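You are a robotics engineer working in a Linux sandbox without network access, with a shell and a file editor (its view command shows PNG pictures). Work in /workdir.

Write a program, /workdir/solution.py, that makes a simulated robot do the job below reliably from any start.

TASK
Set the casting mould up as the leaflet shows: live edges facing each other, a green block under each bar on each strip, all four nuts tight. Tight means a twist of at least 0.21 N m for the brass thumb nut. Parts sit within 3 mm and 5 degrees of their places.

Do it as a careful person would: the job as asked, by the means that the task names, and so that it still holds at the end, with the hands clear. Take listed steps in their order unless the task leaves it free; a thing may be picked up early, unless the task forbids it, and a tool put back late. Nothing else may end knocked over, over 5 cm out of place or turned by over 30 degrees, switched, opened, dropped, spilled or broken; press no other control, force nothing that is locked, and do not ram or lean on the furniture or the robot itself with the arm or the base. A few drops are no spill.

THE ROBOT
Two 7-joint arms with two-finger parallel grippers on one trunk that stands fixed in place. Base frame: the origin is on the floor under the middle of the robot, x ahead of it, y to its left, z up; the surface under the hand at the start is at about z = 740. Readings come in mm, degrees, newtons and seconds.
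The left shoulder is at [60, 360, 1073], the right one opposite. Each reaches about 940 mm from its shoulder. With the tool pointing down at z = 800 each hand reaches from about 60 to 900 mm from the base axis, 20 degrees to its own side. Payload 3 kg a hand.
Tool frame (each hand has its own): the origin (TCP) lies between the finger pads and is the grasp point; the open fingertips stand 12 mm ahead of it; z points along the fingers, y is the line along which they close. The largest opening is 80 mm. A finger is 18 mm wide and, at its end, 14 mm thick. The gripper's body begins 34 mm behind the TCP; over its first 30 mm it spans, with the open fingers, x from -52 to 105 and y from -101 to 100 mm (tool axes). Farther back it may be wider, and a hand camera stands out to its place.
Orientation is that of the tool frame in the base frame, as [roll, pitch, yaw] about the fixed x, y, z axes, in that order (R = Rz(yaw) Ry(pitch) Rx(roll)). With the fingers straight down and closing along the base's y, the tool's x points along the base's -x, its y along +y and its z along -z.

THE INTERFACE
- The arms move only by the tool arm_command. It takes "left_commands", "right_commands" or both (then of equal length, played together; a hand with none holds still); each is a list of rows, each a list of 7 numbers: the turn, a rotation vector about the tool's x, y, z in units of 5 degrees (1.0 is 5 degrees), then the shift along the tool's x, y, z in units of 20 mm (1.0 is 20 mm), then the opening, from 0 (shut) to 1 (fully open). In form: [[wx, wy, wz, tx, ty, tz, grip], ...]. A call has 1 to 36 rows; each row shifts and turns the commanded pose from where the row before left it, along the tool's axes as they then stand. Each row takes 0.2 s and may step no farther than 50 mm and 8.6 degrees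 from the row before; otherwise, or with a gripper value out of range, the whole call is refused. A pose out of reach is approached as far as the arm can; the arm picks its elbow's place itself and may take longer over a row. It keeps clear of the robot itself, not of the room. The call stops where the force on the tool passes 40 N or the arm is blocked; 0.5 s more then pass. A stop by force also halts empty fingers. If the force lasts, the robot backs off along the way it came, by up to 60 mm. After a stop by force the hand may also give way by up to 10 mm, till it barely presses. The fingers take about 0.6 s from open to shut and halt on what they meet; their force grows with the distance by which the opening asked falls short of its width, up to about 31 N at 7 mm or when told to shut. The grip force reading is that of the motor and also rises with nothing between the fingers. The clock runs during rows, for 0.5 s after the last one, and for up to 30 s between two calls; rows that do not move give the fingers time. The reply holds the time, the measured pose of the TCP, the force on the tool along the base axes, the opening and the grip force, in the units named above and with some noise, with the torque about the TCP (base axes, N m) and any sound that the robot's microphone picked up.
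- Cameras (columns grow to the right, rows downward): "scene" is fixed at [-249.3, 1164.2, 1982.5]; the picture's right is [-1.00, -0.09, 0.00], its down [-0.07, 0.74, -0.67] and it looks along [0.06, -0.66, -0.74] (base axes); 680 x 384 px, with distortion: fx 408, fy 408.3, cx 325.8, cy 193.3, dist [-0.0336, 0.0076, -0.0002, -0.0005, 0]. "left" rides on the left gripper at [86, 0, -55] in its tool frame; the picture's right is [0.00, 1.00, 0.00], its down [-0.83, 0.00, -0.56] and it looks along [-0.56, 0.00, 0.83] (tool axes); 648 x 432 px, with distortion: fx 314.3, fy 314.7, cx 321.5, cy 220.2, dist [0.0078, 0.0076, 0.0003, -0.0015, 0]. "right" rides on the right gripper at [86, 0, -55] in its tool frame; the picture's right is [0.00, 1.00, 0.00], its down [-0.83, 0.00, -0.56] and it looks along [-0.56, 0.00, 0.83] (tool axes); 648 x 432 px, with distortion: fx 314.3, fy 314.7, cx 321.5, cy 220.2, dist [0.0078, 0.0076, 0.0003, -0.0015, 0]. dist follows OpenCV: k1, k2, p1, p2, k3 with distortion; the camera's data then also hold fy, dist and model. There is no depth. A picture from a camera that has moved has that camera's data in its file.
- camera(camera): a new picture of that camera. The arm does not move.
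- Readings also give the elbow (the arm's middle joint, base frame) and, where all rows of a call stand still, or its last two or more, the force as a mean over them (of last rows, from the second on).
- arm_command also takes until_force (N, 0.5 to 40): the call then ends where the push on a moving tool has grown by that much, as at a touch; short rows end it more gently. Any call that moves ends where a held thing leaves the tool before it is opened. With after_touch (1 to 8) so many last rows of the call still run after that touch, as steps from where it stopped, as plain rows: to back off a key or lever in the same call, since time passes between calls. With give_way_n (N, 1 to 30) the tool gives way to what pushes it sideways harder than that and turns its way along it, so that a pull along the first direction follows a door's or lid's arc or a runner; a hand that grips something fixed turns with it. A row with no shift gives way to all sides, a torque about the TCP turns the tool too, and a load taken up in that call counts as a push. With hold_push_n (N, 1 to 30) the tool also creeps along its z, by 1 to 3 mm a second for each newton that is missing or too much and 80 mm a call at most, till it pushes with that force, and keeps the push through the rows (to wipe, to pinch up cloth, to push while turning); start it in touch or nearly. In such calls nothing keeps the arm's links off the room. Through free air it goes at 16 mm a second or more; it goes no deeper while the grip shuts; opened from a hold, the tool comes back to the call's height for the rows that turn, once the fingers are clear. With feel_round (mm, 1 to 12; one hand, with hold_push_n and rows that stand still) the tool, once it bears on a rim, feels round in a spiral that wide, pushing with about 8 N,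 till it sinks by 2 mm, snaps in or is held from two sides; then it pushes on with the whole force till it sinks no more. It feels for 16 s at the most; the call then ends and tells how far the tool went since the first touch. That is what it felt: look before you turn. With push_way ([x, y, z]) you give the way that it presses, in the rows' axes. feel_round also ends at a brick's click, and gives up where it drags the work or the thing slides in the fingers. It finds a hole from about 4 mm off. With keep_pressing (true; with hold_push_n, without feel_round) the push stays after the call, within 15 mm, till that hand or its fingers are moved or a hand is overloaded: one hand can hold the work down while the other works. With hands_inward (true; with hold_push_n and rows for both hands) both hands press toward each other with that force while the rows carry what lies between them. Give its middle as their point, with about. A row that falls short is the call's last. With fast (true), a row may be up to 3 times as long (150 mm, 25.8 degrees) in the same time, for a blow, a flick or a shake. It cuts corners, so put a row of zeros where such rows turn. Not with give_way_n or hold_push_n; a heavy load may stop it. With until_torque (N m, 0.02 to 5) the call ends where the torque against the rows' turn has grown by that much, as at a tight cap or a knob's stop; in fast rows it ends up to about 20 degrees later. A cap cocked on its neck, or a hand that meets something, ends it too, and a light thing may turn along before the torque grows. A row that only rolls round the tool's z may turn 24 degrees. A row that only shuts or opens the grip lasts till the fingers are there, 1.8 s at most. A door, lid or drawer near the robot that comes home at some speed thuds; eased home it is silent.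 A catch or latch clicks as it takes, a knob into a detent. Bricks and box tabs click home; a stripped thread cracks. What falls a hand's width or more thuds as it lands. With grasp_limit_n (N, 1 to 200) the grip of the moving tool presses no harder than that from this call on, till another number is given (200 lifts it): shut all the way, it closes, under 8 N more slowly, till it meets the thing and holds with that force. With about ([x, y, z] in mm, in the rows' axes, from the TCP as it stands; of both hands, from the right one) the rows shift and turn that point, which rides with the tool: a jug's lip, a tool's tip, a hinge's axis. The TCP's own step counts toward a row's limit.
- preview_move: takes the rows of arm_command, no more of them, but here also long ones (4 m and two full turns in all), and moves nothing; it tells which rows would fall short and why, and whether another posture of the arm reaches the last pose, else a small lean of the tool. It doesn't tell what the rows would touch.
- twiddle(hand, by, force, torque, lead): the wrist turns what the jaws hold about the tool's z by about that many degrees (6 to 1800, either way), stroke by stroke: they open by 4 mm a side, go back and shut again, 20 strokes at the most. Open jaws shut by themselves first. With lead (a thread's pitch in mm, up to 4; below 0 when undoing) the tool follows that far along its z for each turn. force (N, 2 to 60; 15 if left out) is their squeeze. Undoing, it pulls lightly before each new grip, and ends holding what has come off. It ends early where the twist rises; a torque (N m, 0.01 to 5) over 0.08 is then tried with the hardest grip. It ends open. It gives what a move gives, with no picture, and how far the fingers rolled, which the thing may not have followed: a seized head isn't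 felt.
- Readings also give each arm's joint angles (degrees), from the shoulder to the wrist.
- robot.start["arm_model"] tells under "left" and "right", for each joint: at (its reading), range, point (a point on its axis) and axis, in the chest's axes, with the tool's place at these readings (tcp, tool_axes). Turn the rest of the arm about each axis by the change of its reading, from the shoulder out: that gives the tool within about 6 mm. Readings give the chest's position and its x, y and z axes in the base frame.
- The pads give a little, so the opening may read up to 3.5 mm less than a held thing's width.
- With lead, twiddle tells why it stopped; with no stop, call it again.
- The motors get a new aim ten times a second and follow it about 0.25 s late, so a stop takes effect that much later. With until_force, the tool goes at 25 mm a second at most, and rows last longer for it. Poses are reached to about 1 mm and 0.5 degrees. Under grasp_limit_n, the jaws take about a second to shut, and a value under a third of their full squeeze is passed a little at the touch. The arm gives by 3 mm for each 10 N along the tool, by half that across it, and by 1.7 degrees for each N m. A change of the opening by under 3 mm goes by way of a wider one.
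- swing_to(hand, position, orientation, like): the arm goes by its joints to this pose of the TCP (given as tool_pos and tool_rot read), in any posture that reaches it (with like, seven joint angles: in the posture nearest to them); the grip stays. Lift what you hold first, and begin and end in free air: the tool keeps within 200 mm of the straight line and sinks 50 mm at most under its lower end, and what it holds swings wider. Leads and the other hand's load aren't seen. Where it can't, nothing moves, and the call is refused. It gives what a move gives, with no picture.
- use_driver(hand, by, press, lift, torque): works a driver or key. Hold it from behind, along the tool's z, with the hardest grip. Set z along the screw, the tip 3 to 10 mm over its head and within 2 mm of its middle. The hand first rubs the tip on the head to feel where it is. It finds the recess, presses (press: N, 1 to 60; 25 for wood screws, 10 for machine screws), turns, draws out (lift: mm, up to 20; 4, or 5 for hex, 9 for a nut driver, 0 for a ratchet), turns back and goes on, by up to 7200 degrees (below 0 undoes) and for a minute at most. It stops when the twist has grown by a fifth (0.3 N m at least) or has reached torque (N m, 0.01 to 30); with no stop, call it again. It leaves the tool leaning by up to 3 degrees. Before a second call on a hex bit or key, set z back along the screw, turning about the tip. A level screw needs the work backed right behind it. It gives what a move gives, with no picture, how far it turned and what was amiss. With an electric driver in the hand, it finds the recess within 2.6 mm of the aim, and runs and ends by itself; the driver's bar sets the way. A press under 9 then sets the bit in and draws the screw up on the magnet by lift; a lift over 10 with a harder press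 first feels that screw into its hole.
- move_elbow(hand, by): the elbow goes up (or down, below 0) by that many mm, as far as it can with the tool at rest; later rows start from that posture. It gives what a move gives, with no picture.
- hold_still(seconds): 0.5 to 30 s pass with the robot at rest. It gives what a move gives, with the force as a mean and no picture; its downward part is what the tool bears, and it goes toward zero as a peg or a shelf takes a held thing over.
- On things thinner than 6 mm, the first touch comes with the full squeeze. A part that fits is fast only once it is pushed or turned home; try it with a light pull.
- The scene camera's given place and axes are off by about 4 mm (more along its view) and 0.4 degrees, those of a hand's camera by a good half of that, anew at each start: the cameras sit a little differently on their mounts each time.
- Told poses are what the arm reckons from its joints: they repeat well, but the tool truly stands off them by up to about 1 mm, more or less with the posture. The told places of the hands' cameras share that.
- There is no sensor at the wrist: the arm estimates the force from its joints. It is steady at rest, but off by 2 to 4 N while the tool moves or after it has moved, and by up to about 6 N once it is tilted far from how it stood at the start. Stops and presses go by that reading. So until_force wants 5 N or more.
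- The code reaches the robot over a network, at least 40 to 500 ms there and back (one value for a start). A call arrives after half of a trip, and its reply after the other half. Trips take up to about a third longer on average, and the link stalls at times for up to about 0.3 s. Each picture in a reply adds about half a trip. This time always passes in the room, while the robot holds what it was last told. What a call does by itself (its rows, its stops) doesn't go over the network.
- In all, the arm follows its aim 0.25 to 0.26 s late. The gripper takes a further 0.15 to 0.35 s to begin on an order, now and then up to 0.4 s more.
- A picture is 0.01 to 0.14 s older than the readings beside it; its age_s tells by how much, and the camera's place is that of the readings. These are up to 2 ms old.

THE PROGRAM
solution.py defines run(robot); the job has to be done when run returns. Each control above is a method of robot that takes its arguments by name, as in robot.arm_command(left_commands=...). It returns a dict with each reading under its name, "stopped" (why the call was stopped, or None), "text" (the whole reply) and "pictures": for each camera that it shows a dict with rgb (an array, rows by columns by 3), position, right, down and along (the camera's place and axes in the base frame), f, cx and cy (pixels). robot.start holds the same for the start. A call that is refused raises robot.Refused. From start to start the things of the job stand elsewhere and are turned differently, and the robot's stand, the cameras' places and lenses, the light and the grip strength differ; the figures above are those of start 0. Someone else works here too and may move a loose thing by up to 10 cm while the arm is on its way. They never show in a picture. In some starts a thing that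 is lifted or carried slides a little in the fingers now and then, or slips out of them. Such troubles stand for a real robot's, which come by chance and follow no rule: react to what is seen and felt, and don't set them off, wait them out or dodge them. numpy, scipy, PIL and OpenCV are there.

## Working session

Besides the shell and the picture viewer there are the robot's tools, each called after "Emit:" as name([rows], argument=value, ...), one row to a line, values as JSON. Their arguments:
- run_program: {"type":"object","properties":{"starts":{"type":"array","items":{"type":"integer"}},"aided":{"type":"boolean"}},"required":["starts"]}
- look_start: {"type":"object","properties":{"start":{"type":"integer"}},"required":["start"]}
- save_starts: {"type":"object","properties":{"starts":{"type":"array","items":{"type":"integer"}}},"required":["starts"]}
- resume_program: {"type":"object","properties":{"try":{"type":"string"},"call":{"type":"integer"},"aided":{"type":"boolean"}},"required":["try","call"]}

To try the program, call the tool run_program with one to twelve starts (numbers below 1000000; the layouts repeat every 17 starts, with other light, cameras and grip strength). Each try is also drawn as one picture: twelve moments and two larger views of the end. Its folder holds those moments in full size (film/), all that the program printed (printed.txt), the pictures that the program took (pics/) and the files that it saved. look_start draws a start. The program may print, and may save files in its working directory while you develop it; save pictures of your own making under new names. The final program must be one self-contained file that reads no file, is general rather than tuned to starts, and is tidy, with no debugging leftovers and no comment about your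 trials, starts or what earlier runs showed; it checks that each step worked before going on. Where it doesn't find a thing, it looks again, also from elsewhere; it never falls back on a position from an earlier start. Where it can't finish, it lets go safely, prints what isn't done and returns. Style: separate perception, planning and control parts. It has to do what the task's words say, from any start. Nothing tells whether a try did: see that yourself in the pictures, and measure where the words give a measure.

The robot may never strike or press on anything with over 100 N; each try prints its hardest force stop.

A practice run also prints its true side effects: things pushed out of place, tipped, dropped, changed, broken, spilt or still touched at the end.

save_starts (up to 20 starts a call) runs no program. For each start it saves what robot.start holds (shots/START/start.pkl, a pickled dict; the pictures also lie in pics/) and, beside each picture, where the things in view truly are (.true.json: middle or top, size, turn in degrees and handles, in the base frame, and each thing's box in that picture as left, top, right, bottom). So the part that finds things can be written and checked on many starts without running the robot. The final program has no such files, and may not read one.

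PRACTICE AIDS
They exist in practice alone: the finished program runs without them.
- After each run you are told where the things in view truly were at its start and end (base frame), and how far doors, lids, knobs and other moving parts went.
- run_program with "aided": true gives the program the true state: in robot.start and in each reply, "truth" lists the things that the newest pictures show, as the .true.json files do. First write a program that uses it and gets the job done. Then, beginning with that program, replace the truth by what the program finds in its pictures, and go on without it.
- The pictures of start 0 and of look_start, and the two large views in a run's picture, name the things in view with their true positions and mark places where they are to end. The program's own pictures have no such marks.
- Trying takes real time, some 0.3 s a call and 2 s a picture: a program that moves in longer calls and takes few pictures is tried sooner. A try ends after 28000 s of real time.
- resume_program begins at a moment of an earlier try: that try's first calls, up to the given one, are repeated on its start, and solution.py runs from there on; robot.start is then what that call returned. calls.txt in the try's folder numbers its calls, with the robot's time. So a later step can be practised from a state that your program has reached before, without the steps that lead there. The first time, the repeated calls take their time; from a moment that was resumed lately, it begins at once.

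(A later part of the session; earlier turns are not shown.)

```bash
cd /workdir && cat src/40_planning.py
```

```text
# ======================================================================================
# Planning, 1: the mould as the leaflet shows it, and what is known of the scene
# ======================================================================================

@dataclass(eq=False)
class Slot:
    """A part's place on the base. It may first touch something `entry` mm above that place."""
    kind: str
    pose: np.ndarray
    entry: float = 0.0


@dataclass(eq=False)
class Part:
    kind: str
    pose: np.ndarray
    slot: Slot = None
    tight: bool = False
    lost: bool = False


HALF_TURNS = (np.eye(4), turn(z=180))
STEPS = [
    [Slot(kind, half @ shift(0, 30.2, 12)) for kind, half in zip(("yellow strip", "red strip"), HALF_TURNS)],
    [Slot("long wall", half @ shift(0, 56, 15), GROOVE_DEPTH) for half in HALF_TURNS],
    [Slot("short wall", half @ shift(106, 0, 15) @ turn(z=90), 42.0) for half in HALF_TURNS],
    [Slot("block", shift(x, math.copysign(33.6, y), 35)) for x, y in STUDS],
    [Slot("bar", half @ shift(STUD_X, 0, 52) @ turn(z=90), 30.0) for half in HALF_TURNS],
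    [Slot("nut", shift(x, y, 65.5), 18.0) for x, y in STUDS],
]
NEEDED = collections.Counter(slot.kind for step in STEPS for slot in step)


def sits_right(base, part):
    """Whether a part is close enough to its slot, also for the parts that are to follow."""
    place = base @ part.slot.pose
    if part.kind in ROUND:
        return distance(place, part.pose) < 2.2 and min(tilt(part.pose), 180 - tilt(part.pose)) < 12
    error = min((pose_error(place, pose) for pose in symmetries(part.kind, part.pose)), key=np.linalg.norm)
    error[2] = max(error[2], error[2] / 2.5)
    limits = (1.7, 1.5, 1.8, 4.0, 1.0, 1.0) if part.kind.endswith("strip") else (2.2, 2.2, 1.8, 4.5, 1.0, 2.0)
    return bool((np.abs(error) < np.multiply(limits, (1, 1, 1, 1, 250 / SHAPES[part.kind].size[0], 1))).all())


class Scene:
    """Where the base, the parts and the obstacles are believed to be."""

    def __init__(self):
        self.base = None
        self.bench = None
        self.parts = []
        self.refused = []
        self.false_finds = []

    def things(self, *without):
        base = [] if self.base is None else [("base", self.base)]
        return base + [(part.kind, part.pose) for part in self.parts if part not in without]

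    def points(self, *without):
        clouds = [transform(pose, SHAPES[kind].skin) for kind, pose in self.things(*without)]
        return np.vstack(clouds + [self.bench.points if self.bench else np.zeros((0, 3))])

    def move_base(self, pose):
        for part in self.parts:
            if part.slot:
                part.pose = pose @ inverse(self.base) @ part.pose
        self.base = pose

    def grounded(self, kind, pose):
        """The pose moved onto the table or a board where it is fitted just beside or below that level."""
        bottom = lowest(kind, pose)
        for level in (TABLE_Z, TABLE_Z + BOARD_HEIGHT):
            if abs(bottom - level) < 4.0 or bottom < level == TABLE_Z:
                if kind not in ROUND and tilt(pose) < 3.0 and abs(pose[2, 0]) * SHAPES[kind].size[0] < 3.0:
                    pose = upright(pose)
                return raised(pose, level - lowest(kind, pose))
        return pose

    def open_slots(self, step):
        return [slot for slot in step if not any(part.slot is slot for part in self.parts)]

    def unfinished(self, step):
        return self.open_slots(step) + [part.slot for part in self.loose_nuts() if part.slot in step]

    def loose_nuts(self):
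        return [part for part in self.parts if part.kind == "nut" and part.slot and not part.tight]

    def is_covered(self, part):
        """Whether a part of a later step is in place, so that this one must stay as it is."""
        rank = {slot: i for i, step in enumerate(STEPS) for slot in step}
        return any(other.slot and rank[other.slot] > rank[part.slot] for other in self.parts)

    def was_refused(self, side, pose):
        return any(side == tried_side and distance(tried, pose) < 12 and angle_between(tried, pose) < 10
                   for tried_side, tried in self.refused)

    def missing(self):
        return NEEDED - collections.Counter(part.kind for part in self.parts)


# ======================================================================================
# Planning, 2: reach, clearance and routes
# ======================================================================================

SHOULDERS = {"left": np.array([60.0, 360.0, 1073.0]), "right": np.array([60.0, -360.0, 1073.0])}
MIDDLE_TWIST = {"left": -45.0, "right": 45.0}
UPPER_ARM, FOREARM = 326.6, 392.8
REACH = (203.0, 712.0)
MOST_SWIVEL = 50.0
CAMERA = shift(86, 0, -55) @ turn(y=-34.2) @ turn(z=90)


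def wrist_distance(side, pose):
    """How far the wrist joint is from the shoulder when the tool has this pose."""
    axis = pose[:3, 2]
    flange = pose[:3, 3] - 207.0 * axis - SHOULDERS[side]
    return float(np.linalg.norm(flange - 88.0 * unit(flange - (flange @ axis) * axis)))


def wrist_swivel(side, pose):
    """About how far the forearm must turn about its own axis to give the tool its sideways lean.
    This grows without bound as the tool comes in line with the forearm."""
    axis = pose[:3, 2]
    flange = pose[:3, 3] - 207.0 * axis - SHOULDERS[side]
    wrist = flange - 88.0 * unit(flange - (flange @ axis) * axis)
    outward, span = unit(wrist * (1, 1, 0)), np.linalg.norm(wrist)
    corner = math.acos(np.clip((FOREARM ** 2 + span ** 2 - UPPER_ARM ** 2) / (2 * FOREARM * span), -1, 1))
    bend = 78.0 + math.degrees(math.asin(wrist[2] / span) - corner - math.atan2(axis @ outward, -axis[2]))
    sideways = math.degrees(math.asin(abs(axis[0] * outward[1] - axis[1] * outward[0])))
    return 180.0 if bend < -22 else math.degrees(math.atan2(max(0.0, sideways - 3), max(1.0, bend + 8)))


def azimuth(side, point):
    return math.degrees(math.atan2(point[1] - SHOULDERS[side][1], point[0] - SHOULDERS[side][0]))


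def twist_and_lean(side, pose, near=0.0):
    """The wrist's twist from the middle of its range, and the tool's lean in the arm's plane."""
    relative = turn(z=-azimuth(side, pose[:3, 3])) @ pose @ DOWN
    level = upright(relative)
    twist = near + wrap(heading(level) - MIDDLE_TWIST[side] - near)
    return np.r_[twist, rotation_vector(relative @ inverse(level))[:2]]


def tool_pose(side, point, twist, lean_x=0.0, lean_y=0.0):
    return (shift(*point) @ turn(z=azimuth(side, point)) @ turn(lean_x, lean_y)
            @ turn(z=twist + MIDDLE_TWIST[side]) @ DOWN)


def within_reach(side, pose):
    """The pose, shifted toward or away from the shoulder as far as the arm needs."""
    outward = unit((pose[:3, 3] - SHOULDERS[side]) * (1, 1, 0))
    for _ in range(4):
        span = wrist_distance(side, pose)
        pose = shift(*(outward * (np.clip(span, *REACH) - span))) @ pose
    return pose


def reach_cost(scene, side, pose, headroom=0.0):
    """How awkward a tool pose is for an arm, which must also be able to rise from it."""
    spans = [wrist_distance(side, raised(pose, height)) for height in (0.0, headroom)]
    lean = tilt(pose @ DOWN)
    if min(spans) < REACH[0] or max(spans) > REACH[1] or lean > 56:
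        return math.inf
    swivel = wrist_swivel(side, pose)
    twist = abs(twist_and_lean(side, pose)[0]) + 0.7 * swivel
    if swivel > MOST_SWIVEL or twist > 150 or scene.was_refused(side, pose):
        return math.inf
    return (0.3 * lean + 0.1 * swivel + 0.01 * twist + 0.15 * max(0.0, twist - 95) + 0.005 * spans[0]
            + 0.1 * max(0.0, spans[0] - 670) + 0.1 * max(0.0, 240 - spans[0]))


def hand_boxes(opening, load=None):
    """The gripper as boxes in the tool frame, with the box around a held (kind, pose)."""
    boxes = [finger_boxes(opening), HAND_BOXES]
    if load:
        corners = transform(load[1], np.vstack([solid.corners for solid in SHAPES[load[0]].solids]))
        low, high = corners.min(axis=0), corners.max(axis=0)
        boxes.append(np.r_[(low + high) / 2, (high - low) / 2][None])
    return np.vstack(boxes)


def clearance(points, boxes, pose, stretch=1.0):
    """The least gap between the boxes and the points or the table; gaps along z count `stretch` times."""
    corners = transform(pose, box_corners(boxes).reshape(-1, 3))
    low, high = corners.min(axis=0), corners.max(axis=0)
    near = transform(inverse(pose), points[((points > low - 20) & (points < high + 20)).all(axis=1)])
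    gaps = (np.abs(near[:, None] - boxes[:, :3]) - boxes[:, 3:]) * (1.0, 1.0, stretch)
    return min(gaps.max(axis=2).min(initial=20.0), stretch * (low[2] - TABLE_Z))


def route(points, side, start, twist, goal, boxes):
    """Poses that lead straight up, across at the lowest height that is clear, and straight down."""
    first, last = twist_and_lean(side, start, twist), twist_and_lean(side, goal)
    swing = azimuth(side, goal[:3, 3]) - azimuth(side, start[:3, 3])
    count = 1 + int(max(distance(start, goal) / 44, math.hypot(last[0] - first[0] + swing, *(last - first)[1:]) / 7.8))
    steady = max(MOST_SWIVEL, wrist_swivel(side, start)) + 10
    for height in (0, 820, 845, 870, 900, 940, 990, 1050, 1110):
        a, b = (raised(pose, max(0.0, height - pose[2, 3]))[:3, 3] for pose in (start, goal))
        across = [within_reach(side, tool_pose(side, a + (b - a) * share, *(first + (last - first) * share)))
                  for share in np.linspace(0, 1, count + 1)]
        if all(clearance(points, boxes, pose) > 12 and wrist_swivel(side, pose) < steady for pose in across):
            rise, sink = ([within_reach(side, raised(pose, z)) for z in np.arange(40, top[2] - pose[2, 3] - 10, 40)]
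                          for pose, top in ((start, a), (goal, b)))
            path = [start] + rise + across + sink[::-1] + [goal]
            return [pose for before, pose in zip(path, path[1:])
                    if pose is goal or distance(before, pose) + angle_between(before, pose) > 0.2]
    return None


def viewpoints(scene, side, target, distances):
    """The tool poses from which a hand's camera has the target in the middle, as (cost, pose)."""
    points, boxes, found = scene.points(), hand_boxes(FULL_OPENING), []
    for (rank, span), yaw, lean in itertools.product(enumerate(distances), range(0, 360, 30), (8, -14, 28)):
        pose = turn(z=yaw) @ turn(y=lean) @ DOWN
        pose = shift(*(target - transform(pose @ CAMERA, (0, 0, span)))) @ pose
        cost = reach_cost(scene, side, pose)
        if cost < math.inf and clearance(points, boxes, pose) > 15:
            hidden = hidden_by(scene.things(), (target + 14 * UP)[None], (pose @ CAMERA)[:3, 3], 0.0)[0]
            found.append((cost + 4 * rank + 15 * hidden, pose))
    return found


def next_viewpoint(candidates, target, taken, near, apart):
    """The handiest viewpoint, close to the `near` poses, that is `apart` degrees from those taken."""
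    def sight(pose):
        return unit((pose @ CAMERA)[:3, 3] - target)

    def cost(candidate):
        base_cost, pose = candidate
        gap = min((math.degrees(math.acos(min(1.0, sight(pose) @ sight(other)))) for other in taken), default=apart)
        return base_cost + 2 * max(0.0, apart - gap) + sum(0.04 * angle_between(pose, other) for other in near)

    return min(candidates, key=cost)[1] if candidates else None


# ======================================================================================
# Planning, 3: how to hold a part and where to take it
# ======================================================================================

# For each kind: the height of the pads' middle on the part, how far the TCP may stand off from it,
# and how far along the part it may be toward the camera's side; the better choices come first.
GRIPS = {
    "long wall": (16.0, (7.0,), (24, 0, -24, 48, -48, 72, -72)),
    "short wall": (16.0, (7.0,), (0, 15, -15, 30, -30)),
    "red strip": (0.0, (5.0, 10.5, 14.0), (22, 34, 8, -8, -24, 50, -40)),
    "yellow strip": (0.0, (5.0, 10.5, 14.0), (22, 34, 8, -8, -24, 50, -40)),
    "bar": (0.0, (7.7,), (10, 0, -15, 30, -30)),
    "block": (0.0, (10.0, 5.0, 14.0), (0,)),
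    "nut": (2.5, (6.0, 10.5), (0,)),
}
LEVEL_ENOUGH = 6.0
RELEASE_PLAY = 8.0


@dataclass
class Hold:
    """The tool's pose in the part's frame, and the part's width between the pads."""
    pose: np.ndarray
    width: float
    cost: float = 0.0

    @property
    def pitch(self):
        return tilt(self.pose @ DOWN)


@dataclass
class Goal:
    """A pose of a part at which it is taken or left."""
    pose: np.ndarray
    cost: float = 0.0
    slot: Slot = None
    opening: float = 0.0


@dataclass
class Transfer:
    part: Part
    side: str
    hold: Hold
    source: Goal
    goal: Goal

    @property
    def cost(self):
        return self.hold.cost + self.source.cost + self.goal.cost

    @property
    def grasp(self):
        return self.source.pose @ self.hold.pose


@functools.cache
def holds(kind):
    level, standoffs, offsets = GRIPS[kind]
    pitches = range(-120, 121, 15) if kind in ROUND else (0, -12, 12, -24, 24)
    sides = (1,) if len(symmetries(kind, np.eye(4))) > 1 else (1, -1)
    found = []
    for (i, standoff), (j, offset), pitch, way in itertools.product(enumerate(standoffs), enumerate(offsets), pitches, sides):
        x, middle, width = -way * offset, 0.0, 27.5 if kind == "nut" else SHAPES[kind].size[1]
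        if kind.endswith("strip"):
            edge = np.interp(np.linspace(x - 9, x + 9, 7), *SHAPES[kind].live_edge.T).min()
            middle, width = (19 + edge) / 2, 19 - edge
        pose = shift(x, middle, level) @ turn(z=90 - 90 * way) @ turn(y=pitch) @ shift(z=standoff) @ DOWN
        found.append(Hold(pose, width, 2.0 * i + 1.5 * j + 0.05 * abs(pitch)))
    return sorted(found, key=lambda hold: hold.cost)


def symmetries(kind, pose):
    """The poses in which a part looks the same and the fingers can close level on it."""
    if kind not in ROUND:
        return [pose @ half for half in HALF_TURNS[:2 if kind in ("bar", "short wall") else 1]]
    if kind == "block" and pose[2, 2] < 0:
        pose = pose @ turn(y=180)
    if min(tilt(pose), 180 - tilt(pose)) < LEVEL_ENOUGH:
        level = upright(pose) @ turn(y=180 * (pose[2, 2] < 0))
        return [level @ turn(z=angle) for angle in np.arange(0, 360, 22.5)]
    pose = pose @ turn(z=math.degrees(math.atan2(pose[2, 1], pose[2, 0])))
    return [pose @ half @ over for half in HALF_TURNS for over in (np.eye(4), turn(y=180))[:2 if kind == "block" else 1]]


def best_goal(scene, points, side, hold, goals, plays, limit=math.inf):
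    """The goal at which the hand has most ease and room, with the fingers open by one of the plays."""
    best = None
    for cost, goal in sorted(((g.cost + reach_cost(scene, side, g.pose @ hold.pose, 35.0), g) for g in goals),
                             key=lambda option: option[0]):
        if cost >= limit:
            break
        tool = goal.pose @ hold.pose
        on_ribs = scene.bench.is_ribbed(tool[:2, 3]) and tool[2, 3] - 12 < TABLE_Z + BOARD_HEIGHT + RIB_HEIGHT
        for rank, play in enumerate(plays):
            gap = clearance(points, hand_boxes(hold.width + play), tool, stretch=3.0)
            total = cost + 1.5 * rank + 1.5 * max(0.0, 6 - gap) + 6 * on_ribs
            if gap > 1.5 and total < limit:
                best, limit = Goal(goal.pose, total, goal.slot, hold.width + play), total
    return best


def slot_goals(scene, kind, slots, hold):
    if kind == "nut" and hold.pitch > LEVEL_ENOUGH:
        return []
    return [Goal(pose, slot=slot) for slot in slots if slot.kind == kind
            for pose in symmetries(kind, scene.base @ slot.pose)]


def seated_tool(kind, pose, hold):
    """The tool pose that brings a held part to a pose. A nut is to turn about the tool's axis,
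    so for it the tool stands plumb."""
    tool = pose @ hold.pose
    if kind == "nut":
        tool = upright(tool @ DOWN) @ DOWN
        collar = (0, 0, -SHAPES[kind].size[2] / 2)
        tool[:3, 3] += transform(pose, collar) - transform(tool @ inverse(hold.pose), collar)
    return tool


def source_goals(part):
    """The poses in which to take a part; a wall may also be tipped a little by the closing fingers."""
    sources = [Goal(pose) for pose in symmetries(part.kind, part.pose)]
    if part.kind.endswith("wall"):
        top = shift(z=GRIPS[part.kind][0])
        sources += [Goal(source.pose @ top @ turn(x=tip) @ inverse(top), 8.0 + abs(tip))
                    for source in sources for tip in (-7, 7, -14, 14)]
    return sources


def plan_transfer(scene, part, goals_for, sides=SHOULDERS):
    """The cheapest way to take a part to one of the goals that `goals_for(hold)` gives."""
    around, with_part = scene.points(part), scene.points()
    sources = source_goals(part)
    best, limit = None, math.inf
    for hold, side in itertools.product(holds(part.kind), sides):
        goals = goals_for(hold) if hold.cost < limit else []
        source = goals and best_goal(scene, with_part, side, hold, sources, (16.0, 10.0, 6.0), limit - hold.cost)
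        goal = source and best_goal(scene, around, side, hold, goals, (RELEASE_PLAY,), limit - hold.cost - source.cost)
        if goal:
            best = Transfer(part, side, hold, source, goal)
            limit = best.cost
    return best


def plan_regrip(scene, nut):
    """The arm and the tool pose for taking hold of a nut that is on its stud."""
    tools = [pose @ holds("nut")[0].pose for pose in symmetries("nut", nut.pose)]
    cost, side, tool = min(((reach_cost(scene, side, tool, 35.0), side, tool) for side in SHOULDERS for tool in tools),
                           key=lambda option: option[0])
    return (side, tool) if cost < math.inf else None


def plan_direct(scene, part, slots, sides=SHOULDERS):
    return plan_transfer(scene, part, lambda hold: slot_goals(scene, part.kind, slots, hold), sides)


def free_spots(scene, part):
    """Poses in which a part can stand on its own on the mat or a flat board, the roomiest first."""
    bench, plan, (length, width, height) = scene.bench, scene.bench.plan, SHAPES[part.kind].size
    free = bench.room & ~plan.cover(scene.things(part), 0)
    spine = np.linspace(-1, 1, 9) * (length - width) / 2
    spots = []
    for level, yaw in itertools.product((TABLE_Z, TABLE_Z + BOARD_HEIGHT), range(0, 1 if part.kind in ROUND else 360, 45)):
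        room = plan.cell * cv2.distanceTransform((free & (bench.height == level)).astype(np.uint8), cv2.DIST_L2, 3)
        cells = np.round(np.outer(spine, turn(z=yaw)[:2, 0]) / plan.cell).astype(int)
        gaps = np.min([np.roll(room, (-y, -x), (0, 1)) for x, y in cells], axis=0) - width / 2
        merit = np.minimum(gaps, 40) - 0.05 * np.linalg.norm(plan.xy - scene.base[:2, 3], axis=2) + 100
        merit[gaps < 6] = 0
        for _ in range(10 if part.kind in ROUND else 2):
            cell = np.unravel_index(merit.argmax(), merit.shape)
            if merit[cell] > 0:
                spots.append((merit[cell], shift(*plan.xy[cell], level + height / 2) @ turn(z=yaw)))
                merit[np.linalg.norm(plan.xy - plan.xy[cell], axis=2) < 50] = 0
    return [pose for _, pose in sorted(spots, key=lambda spot: -spot[0])]


def staging_goals(scene, part, slots):
    """Where and how to let go of a part so that it comes to rest ready for a direct transfer."""
    goals, start, usable = [], part.pose, 0
    leans = (0, -14, 14, -27, 27) if part.kind in ROUND else (0,)
    if part.kind == "nut" and tilt(start) > 110:
        leans = (-90, 90, -100, 100)
    for spot in free_spots(scene, part):
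        part.pose = spot
        onward = usable < 5 and plan_direct(scene, part, slots)
        if onward:
            usable += 1
            for pose, lean in itertools.product(symmetries(part.kind, spot), leans):
                pose = pose @ turn(y=lean)
                pose = raised(pose, lowest(part.kind, spot) - lowest(part.kind, pose))
                goals.append(Goal(pose, onward.cost + 0.5 * abs(abs(lean) - abs(leans[0]))))
    part.pose = start
    return goals


def plan_staging(scene, part, slots, sides=SHOULDERS):
    goals = staging_goals(scene, part, slots)
    return plan_transfer(scene, part, lambda hold: goals, sides)


def plan_next(scene, parts, slots, sides=SHOULDERS):
    """The next transfer for one of the parts: straight to a slot, or else by way of a free spot."""
    for planner in (plan_direct, plan_staging):
        options = [transfer for transfer in (planner(scene, part, slots, sides) for part in parts) if transfer]
        if options:
            return min(options, key=lambda transfer: transfer.cost)
    return None
```

```bash
cd /workdir && cat src/00_head.py src/10_geometry.py
```

```text
"""Set up the casting mould: strips, long walls, short walls, blocks, bars, nuts.

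The file has five parts: geometry, perception, planning, control and the job itself.
Lengths are in mm and angles in degrees; a pose is a 4 x 4 matrix in the robot's base frame.
"""
import collections
import contextlib
import functools
import itertools
import math
from dataclasses import dataclass, field

import cv2
import numpy as np
from scipy.spatial import ConvexHull
from scipy.spatial.transform import Rotation


# ======================================================================================
# Geometry: poses, and the shapes of the parts and of the gripper
# ======================================================================================

UP = np.array([0.0, 0.0, 1.0])
DOWN = np.diag([-1.0, 1.0, -1.0, 1.0])
TABLE_Z = 740.0
BOARD_HEIGHT = 9.0
PLATE = 18.0
FULL_OPENING = 80.0
GROOVE_DEPTH = 6.0
STUD_X, STUD_Y, STUD_TOP = 55.0, 77.0, 76.0
STUDS = [(sx * STUD_X, sy * STUD_Y) for sx in (-1, 1) for sy in (-1, 1)]


def shift(x=0.0, y=0.0, z=0.0):
    pose = np.eye(4)
    pose[:3, 3] = x, y, z
    return pose


def turn(x=0.0, y=0.0, z=0.0):
    """The pose of a rotation vector given in degrees."""
    pose = np.eye(4)
    pose[:3, :3] = Rotation.from_rotvec([x, y, z], degrees=True).as_matrix()
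    return pose


def inverse(pose):
    result = np.eye(4)
    result[:3, :3] = pose[:3, :3].T
    result[:3, 3] = -pose[:3, :3].T @ pose[:3, 3]
    return result


def transform(pose, points):
    return np.asarray(points, float) @ pose[:3, :3].T + pose[:3, 3]


def rotation_vector(pose):
    return Rotation.from_matrix(pose[:3, :3]).as_rotvec(degrees=True)


def unit(vectors):
    vectors = np.asarray(vectors, float)
    return vectors / np.maximum(np.linalg.norm(vectors, axis=-1, keepdims=True), 1e-9)


def heading(pose):
    """The direction of a pose's x axis, seen from above."""
    return math.degrees(math.atan2(pose[1, 0], pose[0, 0]))


def tilt(pose):
    return math.degrees(math.acos(np.clip(pose[2, 2], -1.0, 1.0)))


def wrap(angle, period=360.0):
    return (angle + period / 2) % period - period / 2


def distance(a, b):
    return float(np.linalg.norm(a[:3, 3] - b[:3, 3]))


def angle_between(a, b):
    return math.degrees(math.acos(np.clip((np.sum(a[:3, :3] * b[:3, :3]) - 1) / 2, -1.0, 1.0)))


def raised(pose, height):
    return shift(z=height) @ pose


def upright(pose):
    """The pose with its z axis turned straight up by the shortest way."""
    axis = np.cross(pose[:3, 2], UP)
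    if np.linalg.norm(axis) < 1e-6:
        axis = pose[:3, 1]
    result = turn(*(unit(axis) * tilt(pose))) @ pose
    result[:3, 3] = pose[:3, 3]
    return result


def rectangle(half_x, half_y, x=0.0, y=0.0):
    return np.array([(-1, -1), (1, -1), (1, 1), (-1, 1)]) * (half_x, half_y) + (x, y)


def circle(radius, count, x=0.0, y=0.0):
    angles = np.arange(count) * 2 * np.pi / count
    return radius * np.c_[np.cos(angles), np.sin(angles)] + (x, y)


def extrude(outline, low, high):
    return np.vstack([np.c_[outline, np.full(len(outline), z)] for z in (low, high)])


class Solid:
    """A convex body, kept as its corners and its bounding planes."""

    def __init__(self, corners):
        self.corners = np.asarray(corners, float)
        self.planes = np.unique(ConvexHull(self.corners).equations.round(6), axis=0)

    def depth_outside(self, points):
        return (points @ self.planes[:, :3].T + self.planes[:, 3]).max(axis=-1)

    def skin(self, spacing):
        """Points all over the surface."""
        points = []
        for triangle in self.corners[ConvexHull(self.corners).simplices]:
            count = math.ceil(np.linalg.norm(triangle - np.roll(triangle, 1, axis=0), axis=1).max() / spacing)
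            a, b = np.triu_indices(count + 1)
            points.append(np.c_[a, b - a, count - b] @ triangle / count)
        points = np.vstack(points)
        outer_first = points[np.argsort(-np.linalg.norm(points - points.mean(axis=0), axis=1))]
        return outer_first[np.unique(np.round(outer_first / spacing), axis=0, return_index=True)[1]]

    def hides(self, points, eye, margin):
        """Which points are behind or in the body, grown by the margin, as seen from the eye."""
        start = points @ self.planes[:, :3].T + self.planes[:, 3] - margin
        slope = (eye - points) @ self.planes[:, :3].T
        slope = np.where(np.abs(slope) < 1e-9, 1e-9, slope)
        crossing = -start / slope
        enters = np.where(slope < 0, crossing, 0.0).max(axis=1)
        leaves = np.where(slope > 0, crossing, 1.0).min(axis=1)
        return np.maximum(enters, 0.0) < np.minimum(leaves, 1.0)


class Shape:
    """A part in its own frame: convex solids, and sample points along its edges.

    An edge sample holds a point, its tangent, the normals of the two faces that meet there,
    the radius by which the edge is rounded, and whether it is the rim of a recess.
    """

    def __init__(self, size, step, finest=3.5):
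        self.size = np.array(size, float)
        self.step, self.finest = step, finest
        self.solids, self.self_hiding, self.coloured = [], [], []
        self.edges = np.zeros((0, 14))

    def skin(self):
        return np.vstack([solid.skin(0.6 * self.step) for solid in self.solids])

    def add_edge(self, a, b, normal_a, normal_b, radius=0.0, recess=False, step=None):
        a, b = np.asarray(a, float), np.asarray(b, float)
        count = max(1, round(np.linalg.norm(b - a) / (step or self.step)))
        inset = radius * (np.asarray(normal_a, float) + normal_b)
        points = a + (b - a) * ((np.arange(count) + 0.5) / count)[:, None] - inset
        rest = np.r_[unit(b - a), normal_a, normal_b, radius, recess]
        self.edges = np.vstack([self.edges, np.c_[points, np.tile(rest, (count, 1))]])

    def add_rim(self, outline, z, facing, radius=0.0, recess=False):
        """The border of a level face (outline anticlockwise) that looks up (1) or down (-1)."""
        for a, b in zip(outline, np.roll(outline, -1, axis=0)):
            side = unit([b[1] - a[1], a[0] - b[0], 0.0]) * (-1 if recess else 1)
            step = min(self.step, max(np.linalg.norm(b - a) / 3, self.finest))
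            self.add_edge((*a, z), (*b, z), facing * UP, side, radius, recess, step)

    def add_prism(self, outline, low, high, radius=0.0):
        self.add_rim(outline, high, 1, radius)
        self.add_rim(outline, low, -1, radius)
        for before, corner, after in zip(np.roll(outline, 1, axis=0), outline, np.roll(outline, -1, axis=0)):
            first, second = unit(corner - before), unit(after - corner)
            if first[0] * second[1] - first[1] * second[0] > 0.05:
                sharp = first @ second < 0.5
                self.add_edge((*corner, low), (*corner, high), (first[1], -first[0], 0.0),
                              (second[1], -second[0], 0.0), radius * sharp, step=min(self.step, 5.0))
        self.solids.append(Solid(extrude(outline, low, high)))


def base_shape():
    """The base plate; its origin is the middle of its top face."""
    shape = Shape((290, 190, PLATE), 9.0)
    shape.add_rim(rectangle(145, 95), 0.0, 1)
    shape.add_rim(rectangle(99.4, 49.4), 0.0, 1)
    half = np.array([(125.6, -62.6), (125.6, -49.4), (112.6, -49.4), (112.6, 49.4), (125.6, 49.4), (125.6, 62.6)])
    shape.add_rim(np.vstack([half, -half]), 0.0, 1, recess=True)
    shape.edges[:, 13] = 1.0
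    shape.solids = [Solid(extrude(rectangle(145, 95), -PLATE, 0.0))]
    shape.self_hiding = [Solid(extrude(circle(6.0, 8, x, y), 0.0, STUD_TOP)) for x, y in STUDS]
    shape.solids += [Solid(extrude(circle(4.2, 8, x, y), 0.0, STUD_TOP)) for x, y in STUDS]
    shape.coloured = [extrude(rectangle(145, 95), 0.0, 0.0)]
    return shape


def wall_shape(length, slotted):
    """A wall; the long one has two slots in its -y face."""
    shape = Shape((length, 12, 42), 7.0 if slotted else 5.0, finest=1.4)
    outline = rectangle(length / 2, 6)
    if slotted:
        slots = [(x + dx, y) for x in (-106, 106) for dx, y in ((-6.6, -6), (-6.6, -2), (6.6, -2), (6.6, -6))]
        outline = np.vstack([outline[:1], slots, outline[1:]])
    shape.add_prism(outline, -21, 21, radius=0.6)
    shape.coloured = [shape.solids[0].corners]
    return shape


def strip_shape(live_edge):
    """A timber strip with its sawn face at +y and its live edge toward -y."""
    shape = Shape((196, 38, 24), 7.0)
    outline = np.vstack([np.c_[np.r_[-98, np.arange(-84, 85, 12), 98], live_edge], [(98, 19), (-98, 19)]])
    shape.add_prism(outline, -12, 12)
    shape.live_edge = outline[:-2]
    shape.coloured = [extrude(rectangle(98, 14.5, y=4.5), 12, 12)]
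    return shape


def bar_shape():
    shape = Shape((184, 22, 12), 6.0)
    shape.add_prism(rectangle(92, 11), -6, 6, radius=0.3)
    for x in (-STUD_Y, STUD_Y):
        for facing in (1, -1):
            shape.add_rim(circle(5.05, 12, x), 6 * facing, facing, recess=True)
    shape.coloured = [extrude(rectangle(70, 11), 6, 6)]
    return shape


def block_shape():
    shape = Shape((24, 24, 22), 4.0)
    shape.add_prism(circle(12.05, 28), -11, 11, radius=1.2)
    shape.coloured = [shape.solids[0].corners]
    return shape


def nut_shape():
    """A knurled disc with a narrow collar below it."""
    shape = Shape((29, 29, 15), 4.0)
    shape.add_prism(circle(14.1, 28), -2.5, 7.5, radius=0.6)
    shape.add_prism(circle(7.8, 16), -7.5, -2.5)
    shape.edges = shape.edges[(np.abs(shape.edges[:, 2] + 2.5) > 0.01)]
    for facing in (1, -1):
        shape.add_rim(circle(4.3, 12), 7.5 * facing, facing, recess=True)
    shape.self_hiding = [Solid(extrude(circle(12.5, 12), -1.5, 6.0))]
    shape.coloured = [solid.corners for solid in shape.solids]
    return shape


SHAPES = {
    "base": base_shape(),
    "red strip": strip_shape([-11.1, -12.8, -14.8, -16.8, -18.3, -18.9, -18.3, -16.3, -14.0, -13.8, -12.2,
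                              -11.1, -10.5, -11.0, -12.0, -14.0, -17.4]),
    "yellow strip": strip_shape([-15.9, -16.7, -17.0, -18.4, -18.8, -15.3, -13.2, -12.2, -11.0, -10.0, -9.9,
                                 -11.2, -13.2, -13.5, -14.7, -16.6, -18.7]),
    "long wall": wall_shape(250, slotted=True),
    "short wall": wall_shape(106, slotted=False),
    "block": block_shape(),
    "bar": bar_shape(),
    "nut": nut_shape(),
}
ROUND = ("block", "nut")


def lowest(kind, pose):
    return min(transform(pose, solid.corners)[:, 2].min() for solid in SHAPES[kind].solids)


def finger_boxes(opening):
    """The fingers as boxes in the tool frame: rows of middle and half size."""
    gap = opening / 2
    boxes = [(0, gap + 7.0, 2, 9, 7.0, 10), (0, gap + 12, -14, 10, 8, 6), (0, gap + 18, -29, 10.5, 9, 9)]
    return np.array([(x, side * y, z, a, b, c) for side in (-1, 1) for x, y, z, a, b, c in boxes])


HAND_BOXES = np.array([(0, 0, -46, 22, 102, 11), (0, 0, -80, 32, 102, 25), (-41, 0, -67, 12, 18, 20),
                       (91, 0, -68, 18, 14, 17), (55, 0, -88, 25, 8, 12), (0, 0, -170, 55, 55, 65)], float)
BOX_SIGNS = np.array(list(itertools.product((-1, 1), repeat=3)))


def box_corners(boxes):
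    return boxes[:, None, :3] + BOX_SIGNS * boxes[:, None, 3:]
```

```bash
cd /workdir && grep -n "plan nut" runs/022_start3/printed.txt | head; awk '/plan nut/{f=1} f' runs/022_start3/printed.txt | cut -c1-210 | head -120; ls runs/022_start3/*.bin
```

```text
234:[508|718] plan nut [502.  490.4 747.5] h45.0 t0.0 left c4 hold[0.  0.  8.5] p0 tw[-38.9   0.    0. ] -> slot [449.1  78.9 822.8]
236:[516|731] plan nut [500.7 490.6 747.9] h134.8 t2.9 left c4 hold[0.  0.  8.5] p0 tw[-16.7   0.    0. ] -> slot [449.1  78.9 822.8]
[508|718] plan nut [502.  490.4 747.5] h45.0 t0.0 left c4 hold[0.  0.  8.5] p0 tw[-38.9   0.    0. ] -> slot [449.1  78.9 822.8]
[516|731]  confirm nut [500.7 490.6 747.2] h134.8 t2.9 s0.88 d[-0.7  1.  -0.3  2.6  2.  89.8] ERR[-86.3  79.6  -8.8] t0
[516|731] plan nut [500.7 490.6 747.9] h134.8 t2.9 left c4 hold[0.  0.  8.5] p0 tw[-16.7   0.    0. ] -> slot [449.1  78.9 822.8]
[521|738]   lower gap -0.4 xy [-0.  -0.2] F [ 1.3 -1.   2.2] T [1.7 1.3 0.4] 
[522|740]   close w 28.3 F [ 1.4 -1.   2. ] Tz 0.17
[526|744]  held nut s0.82 n40 d(tool)[0.2 0.9 0.4] rot[-0.4  0.3  0. ] in tool [0.2 0.9 8.3] ERR[0.8 0.7 0.3] t0
[528|748]   lower gap 0.9 xy [-0.4 -0.1] F [ 1.  -1.7 -1.6] T [ 3.6 -0.7  1.1] stopped in row 9 (
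[529|750]   roll 124 tw -114 z 838.9 w 28.3 F [ 1.8 -0.4 -1.4] Tz 0.10 
[533|757]   close w 27.6 F [ 0.2 -0.3  2.3] Tz 0.14
[534|760]   roll 233 tw -109 z 839.5 w 26.9 F [ 0.5 -0.4  0.3] Tz -0.13 
[538|766]   close w 27.6 F [ 1.1 -0.3  0.7] Tz 0.13
[539|770]   roll 233 tw -108 z 838.3 w 26.7 F [-1.8 -1.4  2.1] Tz 0.01 
[543|776]   close w 27.8 F [ 1.4 -0.2  1.8] Tz 0.09
[544|780]   roll 233 tw -108 z 837.0 w 26.7 F [-1.8 -2.5  1.1] Tz 0.02 
[548|787]   close w 27.8 F [ 0.1 -0.9  1.1] Tz -0.06
[549|788]   roll 233 tw 95 z 836.9 w 26.7 F [ 0.2 -0.9  1.8] Tz 0.12 stopped in row 2 (left hand): the torque grew by the amount asked; the
[553|792]   close w 28.5 F [ 0.5 -0.5  1.9] Tz 0.13
[554|795]   roll 248 tw -106 z 836.7 w 28.5 F [-1.2 -1.   0.9] Tz -0.14 
[558|801]   close w 28.1 F [ 0.2 -0.3  1.3] Tz -0.09
[559|803]   roll 232 tw 71 z 836.1 w 26.9 F [-0.6 -0.8  2.1] Tz -0.13 stopped in row 3 (left hand): the torque grew by the amount asked; the
[563|808]   close w 27.8 F [0.9 0.3 1.3] Tz 0.10
[564|811]   roll 247 tw -105 z 835.4 w 26.7 F [-2.3 -0.7  2.8] Tz -0.02 
[568|817]   close w 27.4 F [ 0.9 -0.8  0.8] Tz -0.02
[569|818]   roll 231 tw 87 z 834.7 w 26.7 F [1.8 0.2 1.6] Tz 0.13 stopped in row 3 (left hand): the torque grew by the amount asked; the
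[573|824]   close w 27.6 F [0.9 0.2 1.5] Tz 0.14
[574|826]   roll 247 tw -104 z 835.1 w 26.7 F [-1.5 -0.8  0.4] Tz 0.00 
[578|833]   close w 27.1 F [ 1.7 -0.1  1.2] Tz 0.02
[579|834]   roll 230 tw 38 z 833.9 w 26.7 F [0.6 1.  2. ] Tz 0.01 stopped in row 5 (left hand): the torque grew by the amount asked; the
[582|837]   close w 26.5 F [ 1.2 -0.4  1.7] Tz -0.02
[583|844]   roll 80 tw -35 z 833.7 w 26.5 F [ 1.3 -0.4  2. ] Tz 0.22 
[587|850]   close w 28.8 F [0.2 0.2 2.4] Tz 0.05
[588|854]   roll 237 tw -104 z 834.0 w 28.8 F [-2.5  1.1  1.9] Tz 0.10 
[592|860]   close w 28.8 F [ 0.6 -0.1  1.5] Tz 0.26
[593|863]   roll 230 tw -105 z 833.3 w 27.6 F [1.  0.5 1.1] Tz 0.11 
[597|870]   close w 28.3 F [ 0.3 -0.7  1.5] Tz -0.06
[598|872]   roll 230 tw 52 z 832.5 w 26.7 F [1.7 0.2 2.5] Tz -0.06 stopped in row 4 (left hand): the torque grew by the amount asked; the
[601|874]   close w 26.5 F [ 1.  -0.8  2. ] Tz -0.10
[602|881]   roll 80 tw -21 z 832.2 w 26.5 F [-0.2 -0.9  1.2] Tz 0.03 
[606|887]   close w 28.3 F [ 1.6 -0.3  1.7] Tz 0.13
[607|890]   roll 238 tw -104 z 832.5 w 26.7 F [ 0.7 -1.1  2.1] Tz 0.13 
[611|896]   close w 27.1 F [0.9 0.1 1.8] Tz -0.16
a nut won't run down its stud
[619|904]  confirm nut [448.9  79.3 821.6] h-0.0 t3.1 s0.84 d[-0.1 -0.5 -1.6 -3.3 -1.3 88.8] ERR[ 0.9  0.3 -0.4] t0
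[622|907]  base [526.6  25.8 757.4] h-88.8 t0.1 d [ 0.  -1.1  0.   0.1]  ERR[ 0.6 -0.2 -0.6] t0
[624|913]   lower gap -0.0 xy [-0.9 -0.1] F [ 0.4 -0.4  2.4] T [1.8 1.4 2.5] 
[625|915]   close w 28.5 F [ 0.5 -0.3  2.3] Tz 0.30
[626|917]   roll 121 tw -116 z 831.0 w 28.8 F [0.5 0.6 3.5] Tz 0.08 
[630|923]   close w 26.9 F [-0.4  0.4  1.4] Tz 0.03
[631|926]   roll 230 tw -45 z 831.2 w 26.7 F [ 0.3 -1.   1.5] Tz -0.01 stopped in row 10 (left hand): the torque grew by the amount asked; th
[634|929]   close w 28.3 F [ 0.2 -1.   1.1] Tz 0.21
[635|934]   roll 80 tw -94 z 830.7 w 28.3 F [ 0.6 -0.5  2. ] Tz -0.08 
[639|941]   close w 28.8 F [0.4 0.5 1.3] Tz 0.09
[640|943]   roll 231 tw -26 z 831.4 w 26.7 F [1.3 0.5 2.4] Tz 0.16 stopped in row 9 (left hand): the torque grew by the amount asked; the
[643|946]   close w 27.1 F [0.5 0.3 1.6] Tz 0.05
[644|950]   roll 80 tw -55 z 831.3 w 26.5 F [ 0.4 -0.6  1.8] Tz 0.05 stopped in row 10 (left hand): the torque grew by the amount asked; th
[648|956]   close w 26.7 F [ 0.3 -0.7  1. ] Tz 0.08
[649|957]   roll 237 tw 79 z 831.5 w 26.7 F [ 0.6 -0.1  2.9] Tz -0.03 stopped in row 3 (left hand): the torque grew by the amount asked; the
[652|960]   close w 26.5 F [ 1.5 -1.3  2.4] Tz -0.09
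[653|965]   roll 80 tw 40 z 831.3 w 26.5 F [-0.7 -0.3  1.3] Tz -0.04 stopped in row 13 (left hand): the torque grew by the amount asked; th
[657|971]   close w 27.6 F [ 0.  -0.1  1.8] Tz 0.07
[658|972]   roll 244 tw 108 z 831.8 w 28.5 F [0.7 0.  1.6] Tz 0.13 stopped in row 2 (left hand): the torque grew by the amount asked; the
[661|975]   close w 28.1 F [0.  0.2 2.5] Tz 0.04
[662|978]   roll 80 tw 82 z 831.8 w 26.5 F [0.7 0.6 0.3] Tz 0.18 stopped in row 8 (left hand): the torque grew by the amount asked; the
[666|983]   close w 26.9 F [ 0.5 -0.7  1.7] Tz 0.15
[667|984]   roll 247 tw 114 z 830.5 w 28.8 F [ 2.1 -1.9  2.3] Tz 0.13 stopped in row 2 (left hand): the torque grew by the amount asked; the
[670|987]   close w 28.3 F [ 0.6 -1.3  2.3] Tz 0.10
[671|990]   roll 80 tw 83 z 830.4 w 26.5 F [-0.1 -1.2  2.1] Tz 0.11 stopped in row 10 (left hand): the torque grew by the amount asked; th
[675|996]   close w 27.1 F [ 0.1 -1.4  1.6] Tz 0.01
[676|997]   roll 247 tw 119 z 831.8 w 27.8 F [0.7 0.2 2. ] Tz 0.03 stopped in row 2 (left hand): the torque grew by the amount asked; the
[679|1000]   close w 27.4 F [-0.3 -0.7  1.9] Tz 0.05
[680|1001]   roll 80 tw 114 z 831.8 w 27.8 F [ 0.1 -1.8  1.4] Tz 0.11 stopped in row 3 (left hand): the torque grew by the amount asked; the
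[684|1006]   close w 26.9 F [0.7 0.4 0.9] Tz 0.17
[685|1007]   roll 249 tw 120 z 831.4 w 27.8 F [ 1.3 -1.3  1. ] Tz -0.07 stopped in row 2 (left hand): the torque grew by the amount asked; the
[688|1010]   close w 27.4 F [ 0.9 -0.6  1.3] Tz -0.06
[689|1011]   roll 80 tw 112 z 831.4 w 28.1 F [0.8 0.5 2.3] Tz 0.10 stopped in row 4 (left hand): the torque grew by the amount asked; the
[693|1016]   close w 27.1 F [ 0.  -1.   1.3] Tz 0.06
[694|1017]   roll 249 tw 124 z 831.3 w 27.6 F [0.5 0.3 2.2] Tz 0.09 stopped in row 2 (left hand): the torque grew by the amount asked; the
[697|1020]   close w 27.1 F [ 0.2 -0.3  1.1] Tz 0.03
[698|1022]   roll 80 tw 114 z 831.3 w 27.8 F [ 0.1 -0.5  1. ] Tz 0.04 stopped in row 4 (left hand): the torque grew by the amount asked; the
[702|1027]   close w 26.9 F [-0.3 -0.2  1.4] Tz 0.00
[703|1028]   roll 249 tw 118 z 831.3 w 28.3 F [-1.7  0.7  0.8] Tz 0.13 stopped in row 2 (left hand): the torque grew by the amount asked; the
[706|1031]   close w 27.8 F [-1.3  1.2  1. ] Tz 0.13
[707|1034]   roll 80 tw 82 z 831.2 w 26.7 F [ 0.2 -1.2  1.8] Tz 0.21 stopped in row 12 (left hand): the torque grew by the amount asked; th
[711|1040]   close w 27.4 F [-3.6  2.9  2.6] Tz 0.14
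[712|1041]   roll 247 tw 79 z 831.2 w 27.6 F [ 1.2 -1.2  1.3] Tz 0.17 stopped in row 3 (left hand): the torque grew by the amount asked; the
[715|1044]   close w 26.9 F [ 0.7 -1.2  1.3] Tz 0.09
[716|1045]   roll 80 tw 75 z 831.2 w 27.6 F [ 0.  -1.   2.4] Tz -0.03 stopped in row 3 (left hand): the torque grew by the amount asked; the
[720|1050]   close w 27.4 F [-3.   3.2  1.7] Tz -0.01
[721|1052]   roll 247 tw 112 z 830.4 w 28.5 F [ 0.6 -1.2  2. ] Tz 0.07 stopped in row 2 (left hand): the torque grew by the amount asked; the
[724|1055]   close w 28.1 F [ 0.2 -0.8  2.1] Tz 0.09
[725|1058]   roll 80 tw 84 z 830.4 w 26.5 F [-0.1 -0.9  1.5] Tz 0.17 stopped in row 10 (left hand): the torque grew by the amount asked; th
[729|1063]   close w 27.4 F [-3.6  1.8  2. ] Tz 0.04
[730|1064]   roll 247 tw 115 z 830.9 w 28.8 F [0.1 0.2 2.1] Tz 0.03 stopped in row 2 (left hand): the torque grew by the amount asked; the
[733|1068]   close w 28.3 F [0.5 0.3 2. ] Tz -0.05
[734|1071]   roll 80 tw 82 z 831.1 w 26.7 F [-1.  -0.8  1.9] Tz 0.22 stopped in row 11 (left hand): the torque grew by the amount asked; th
[738|1076]   close w 27.4 F [-2.3  0.7  1.5] Tz 0.11
[739|1077]   roll 247 tw 121 z 830.8 w 28.3 F [-0.4  0.3  1.2] Tz 0.15 stopped in row 2 (left hand): the torque grew by the amount asked; the
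[742|1080]   close w 27.6 F [ 0.2 -0.2  1.2] Tz 0.14
[743|1087]   roll 80 tw 46 z 831.2 w 26.7 F [-0.5 -2.6  2.7] Tz -0.12 
[747|1092]   close w 27.8 F [-1.1 -1.8  0.8] Tz 0.17
[748|1095]   roll 244 tw -85 z 831.2 w 27.6 F [ 0.9 -0.1  1.4] Tz 0.06 stopped in row 11 (left hand): the torque grew by the amount asked; th
[751|1099]   close w 28.1 F [-3.6  1.3  2.1] Tz 0.03
[752|1100]   roll 80 tw -39 z 830.5 w 26.5 F [-1.1  0.8  2.6] Tz -0.21 stopped in row 6 (left hand): the torque grew by the amount asked; the
[756|1107]   close w 28.5 F [-0.4 -0.9  1.3] Tz 0.10
a nut won't run down its stud
Not done, still to be placed or tightened: nut, nut, nut, nut
[762|1115] END
                                                                                                                                                                                                                  
runs/022_start3/state_0048.bin
runs/022_start3/state_0068.bin
runs/022_start3/state_0088.bin
runs/022_start3/state_0094.bin
runs/022_start3/state_0114.bin
runs/022_start3/state_0120.bin
runs/022_start3/state_0147.bin
runs/022_start3/state_0175.bin
runs/022_start3/state_0181.bin
runs/022_start3/state_0201.bin
runs/022_start3/state_0246.bin
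runs/022_start3/state_0266.bin
runs/022_start3/state_0272.bin
runs/022_start3/state_0292.bin
runs/022_start3/state_0302.bin
runs/022_start3/state_0331.bin
runs/022_start3/state_0353.bin
runs/022_start3/state_0375.bin
runs/022_start3/state_0381.bin
runs/022_start3/state_0405.bin
runs/022_start3/state_0443.bin
runs/022_start3/state_0484.bin
runs/022_start3/state_0502.bin
runs/022_start3/state_0508.bin
runs/022_start3/state_0613.bin
```

```bash
cd /workdir && ls runs/022_start3 | head -50; sed -n '528,545p;748,760p' runs/022_start3/calls.txt | cut -c1-260; ls runs | tr '\n' ' '
```

```text
calls.txt
film
film.png
fits.pkl
pics
printed.txt
solution.py
state_0048.bin
state_0068.bin
state_0088.bin
state_0094.bin
state_0114.bin
state_0120.bin
state_0147.bin
state_0175.bin
state_0181.bin
state_0201.bin
state_0246.bin
state_0266.bin
state_0272.bin
state_0292.bin
state_0302.bin
state_0331.bin
state_0353.bin
state_0375.bin
state_0381.bin
state_0405.bin
state_0443.bin
state_0484.bin
state_0502.bin
state_0508.bin
state_0613.bin
528 747.6 s arm_command
529 749.9 s arm_command
530 751.1 s arm_command
531 754.0 s arm_command
532 754.8 s arm_command
533 756.6 s arm_command
534 759.9 s arm_command
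535 760.9 s arm_command
536 763.7 s arm_command
537 764.5 s arm_command
538 766.3 s arm_command
539 770.0 s arm_command
540 771.2 s arm_command
541 774.0 s arm_command
542 774.8 s arm_command
543 776.5 s arm_command
544 780.3 s arm_command
545 781.5 s arm_command
748 1095.2 s arm_command
749 1096.5 s arm_command
750 1097.7 s arm_command
751 1098.9 s arm_command
752 1100.5 s arm_command
753 1102.2 s arm_command
754 1104.4 s arm_command
755 1105.2 s arm_command
756 1107.0 s arm_command
757 1108.2 s arm_command
758 1109.4 s arm_command
759 1110.6 s arm_command
760 1111.8 s arm_command
002_start1 003_start0 004_start0 005_start0 006_start0 007_start0 008_start13 008_start15 008_start3 008_start4 008_start6 008_start8 009_start1 009_start10 009_start11 009_start12 009_start14 009_start16 009_start2 009_start5 009_start7 009_start9 010_start0 011_start1 012_start1 013_start1 014_start1 015_start1 016_start1 017_start1 018_start1 019_start1 019_start2 019_start3 019_start9 020_start3 021_start1 021_start2 021_start3 021_start9 022_start12 022_start3 022_start5 022_start8 
```

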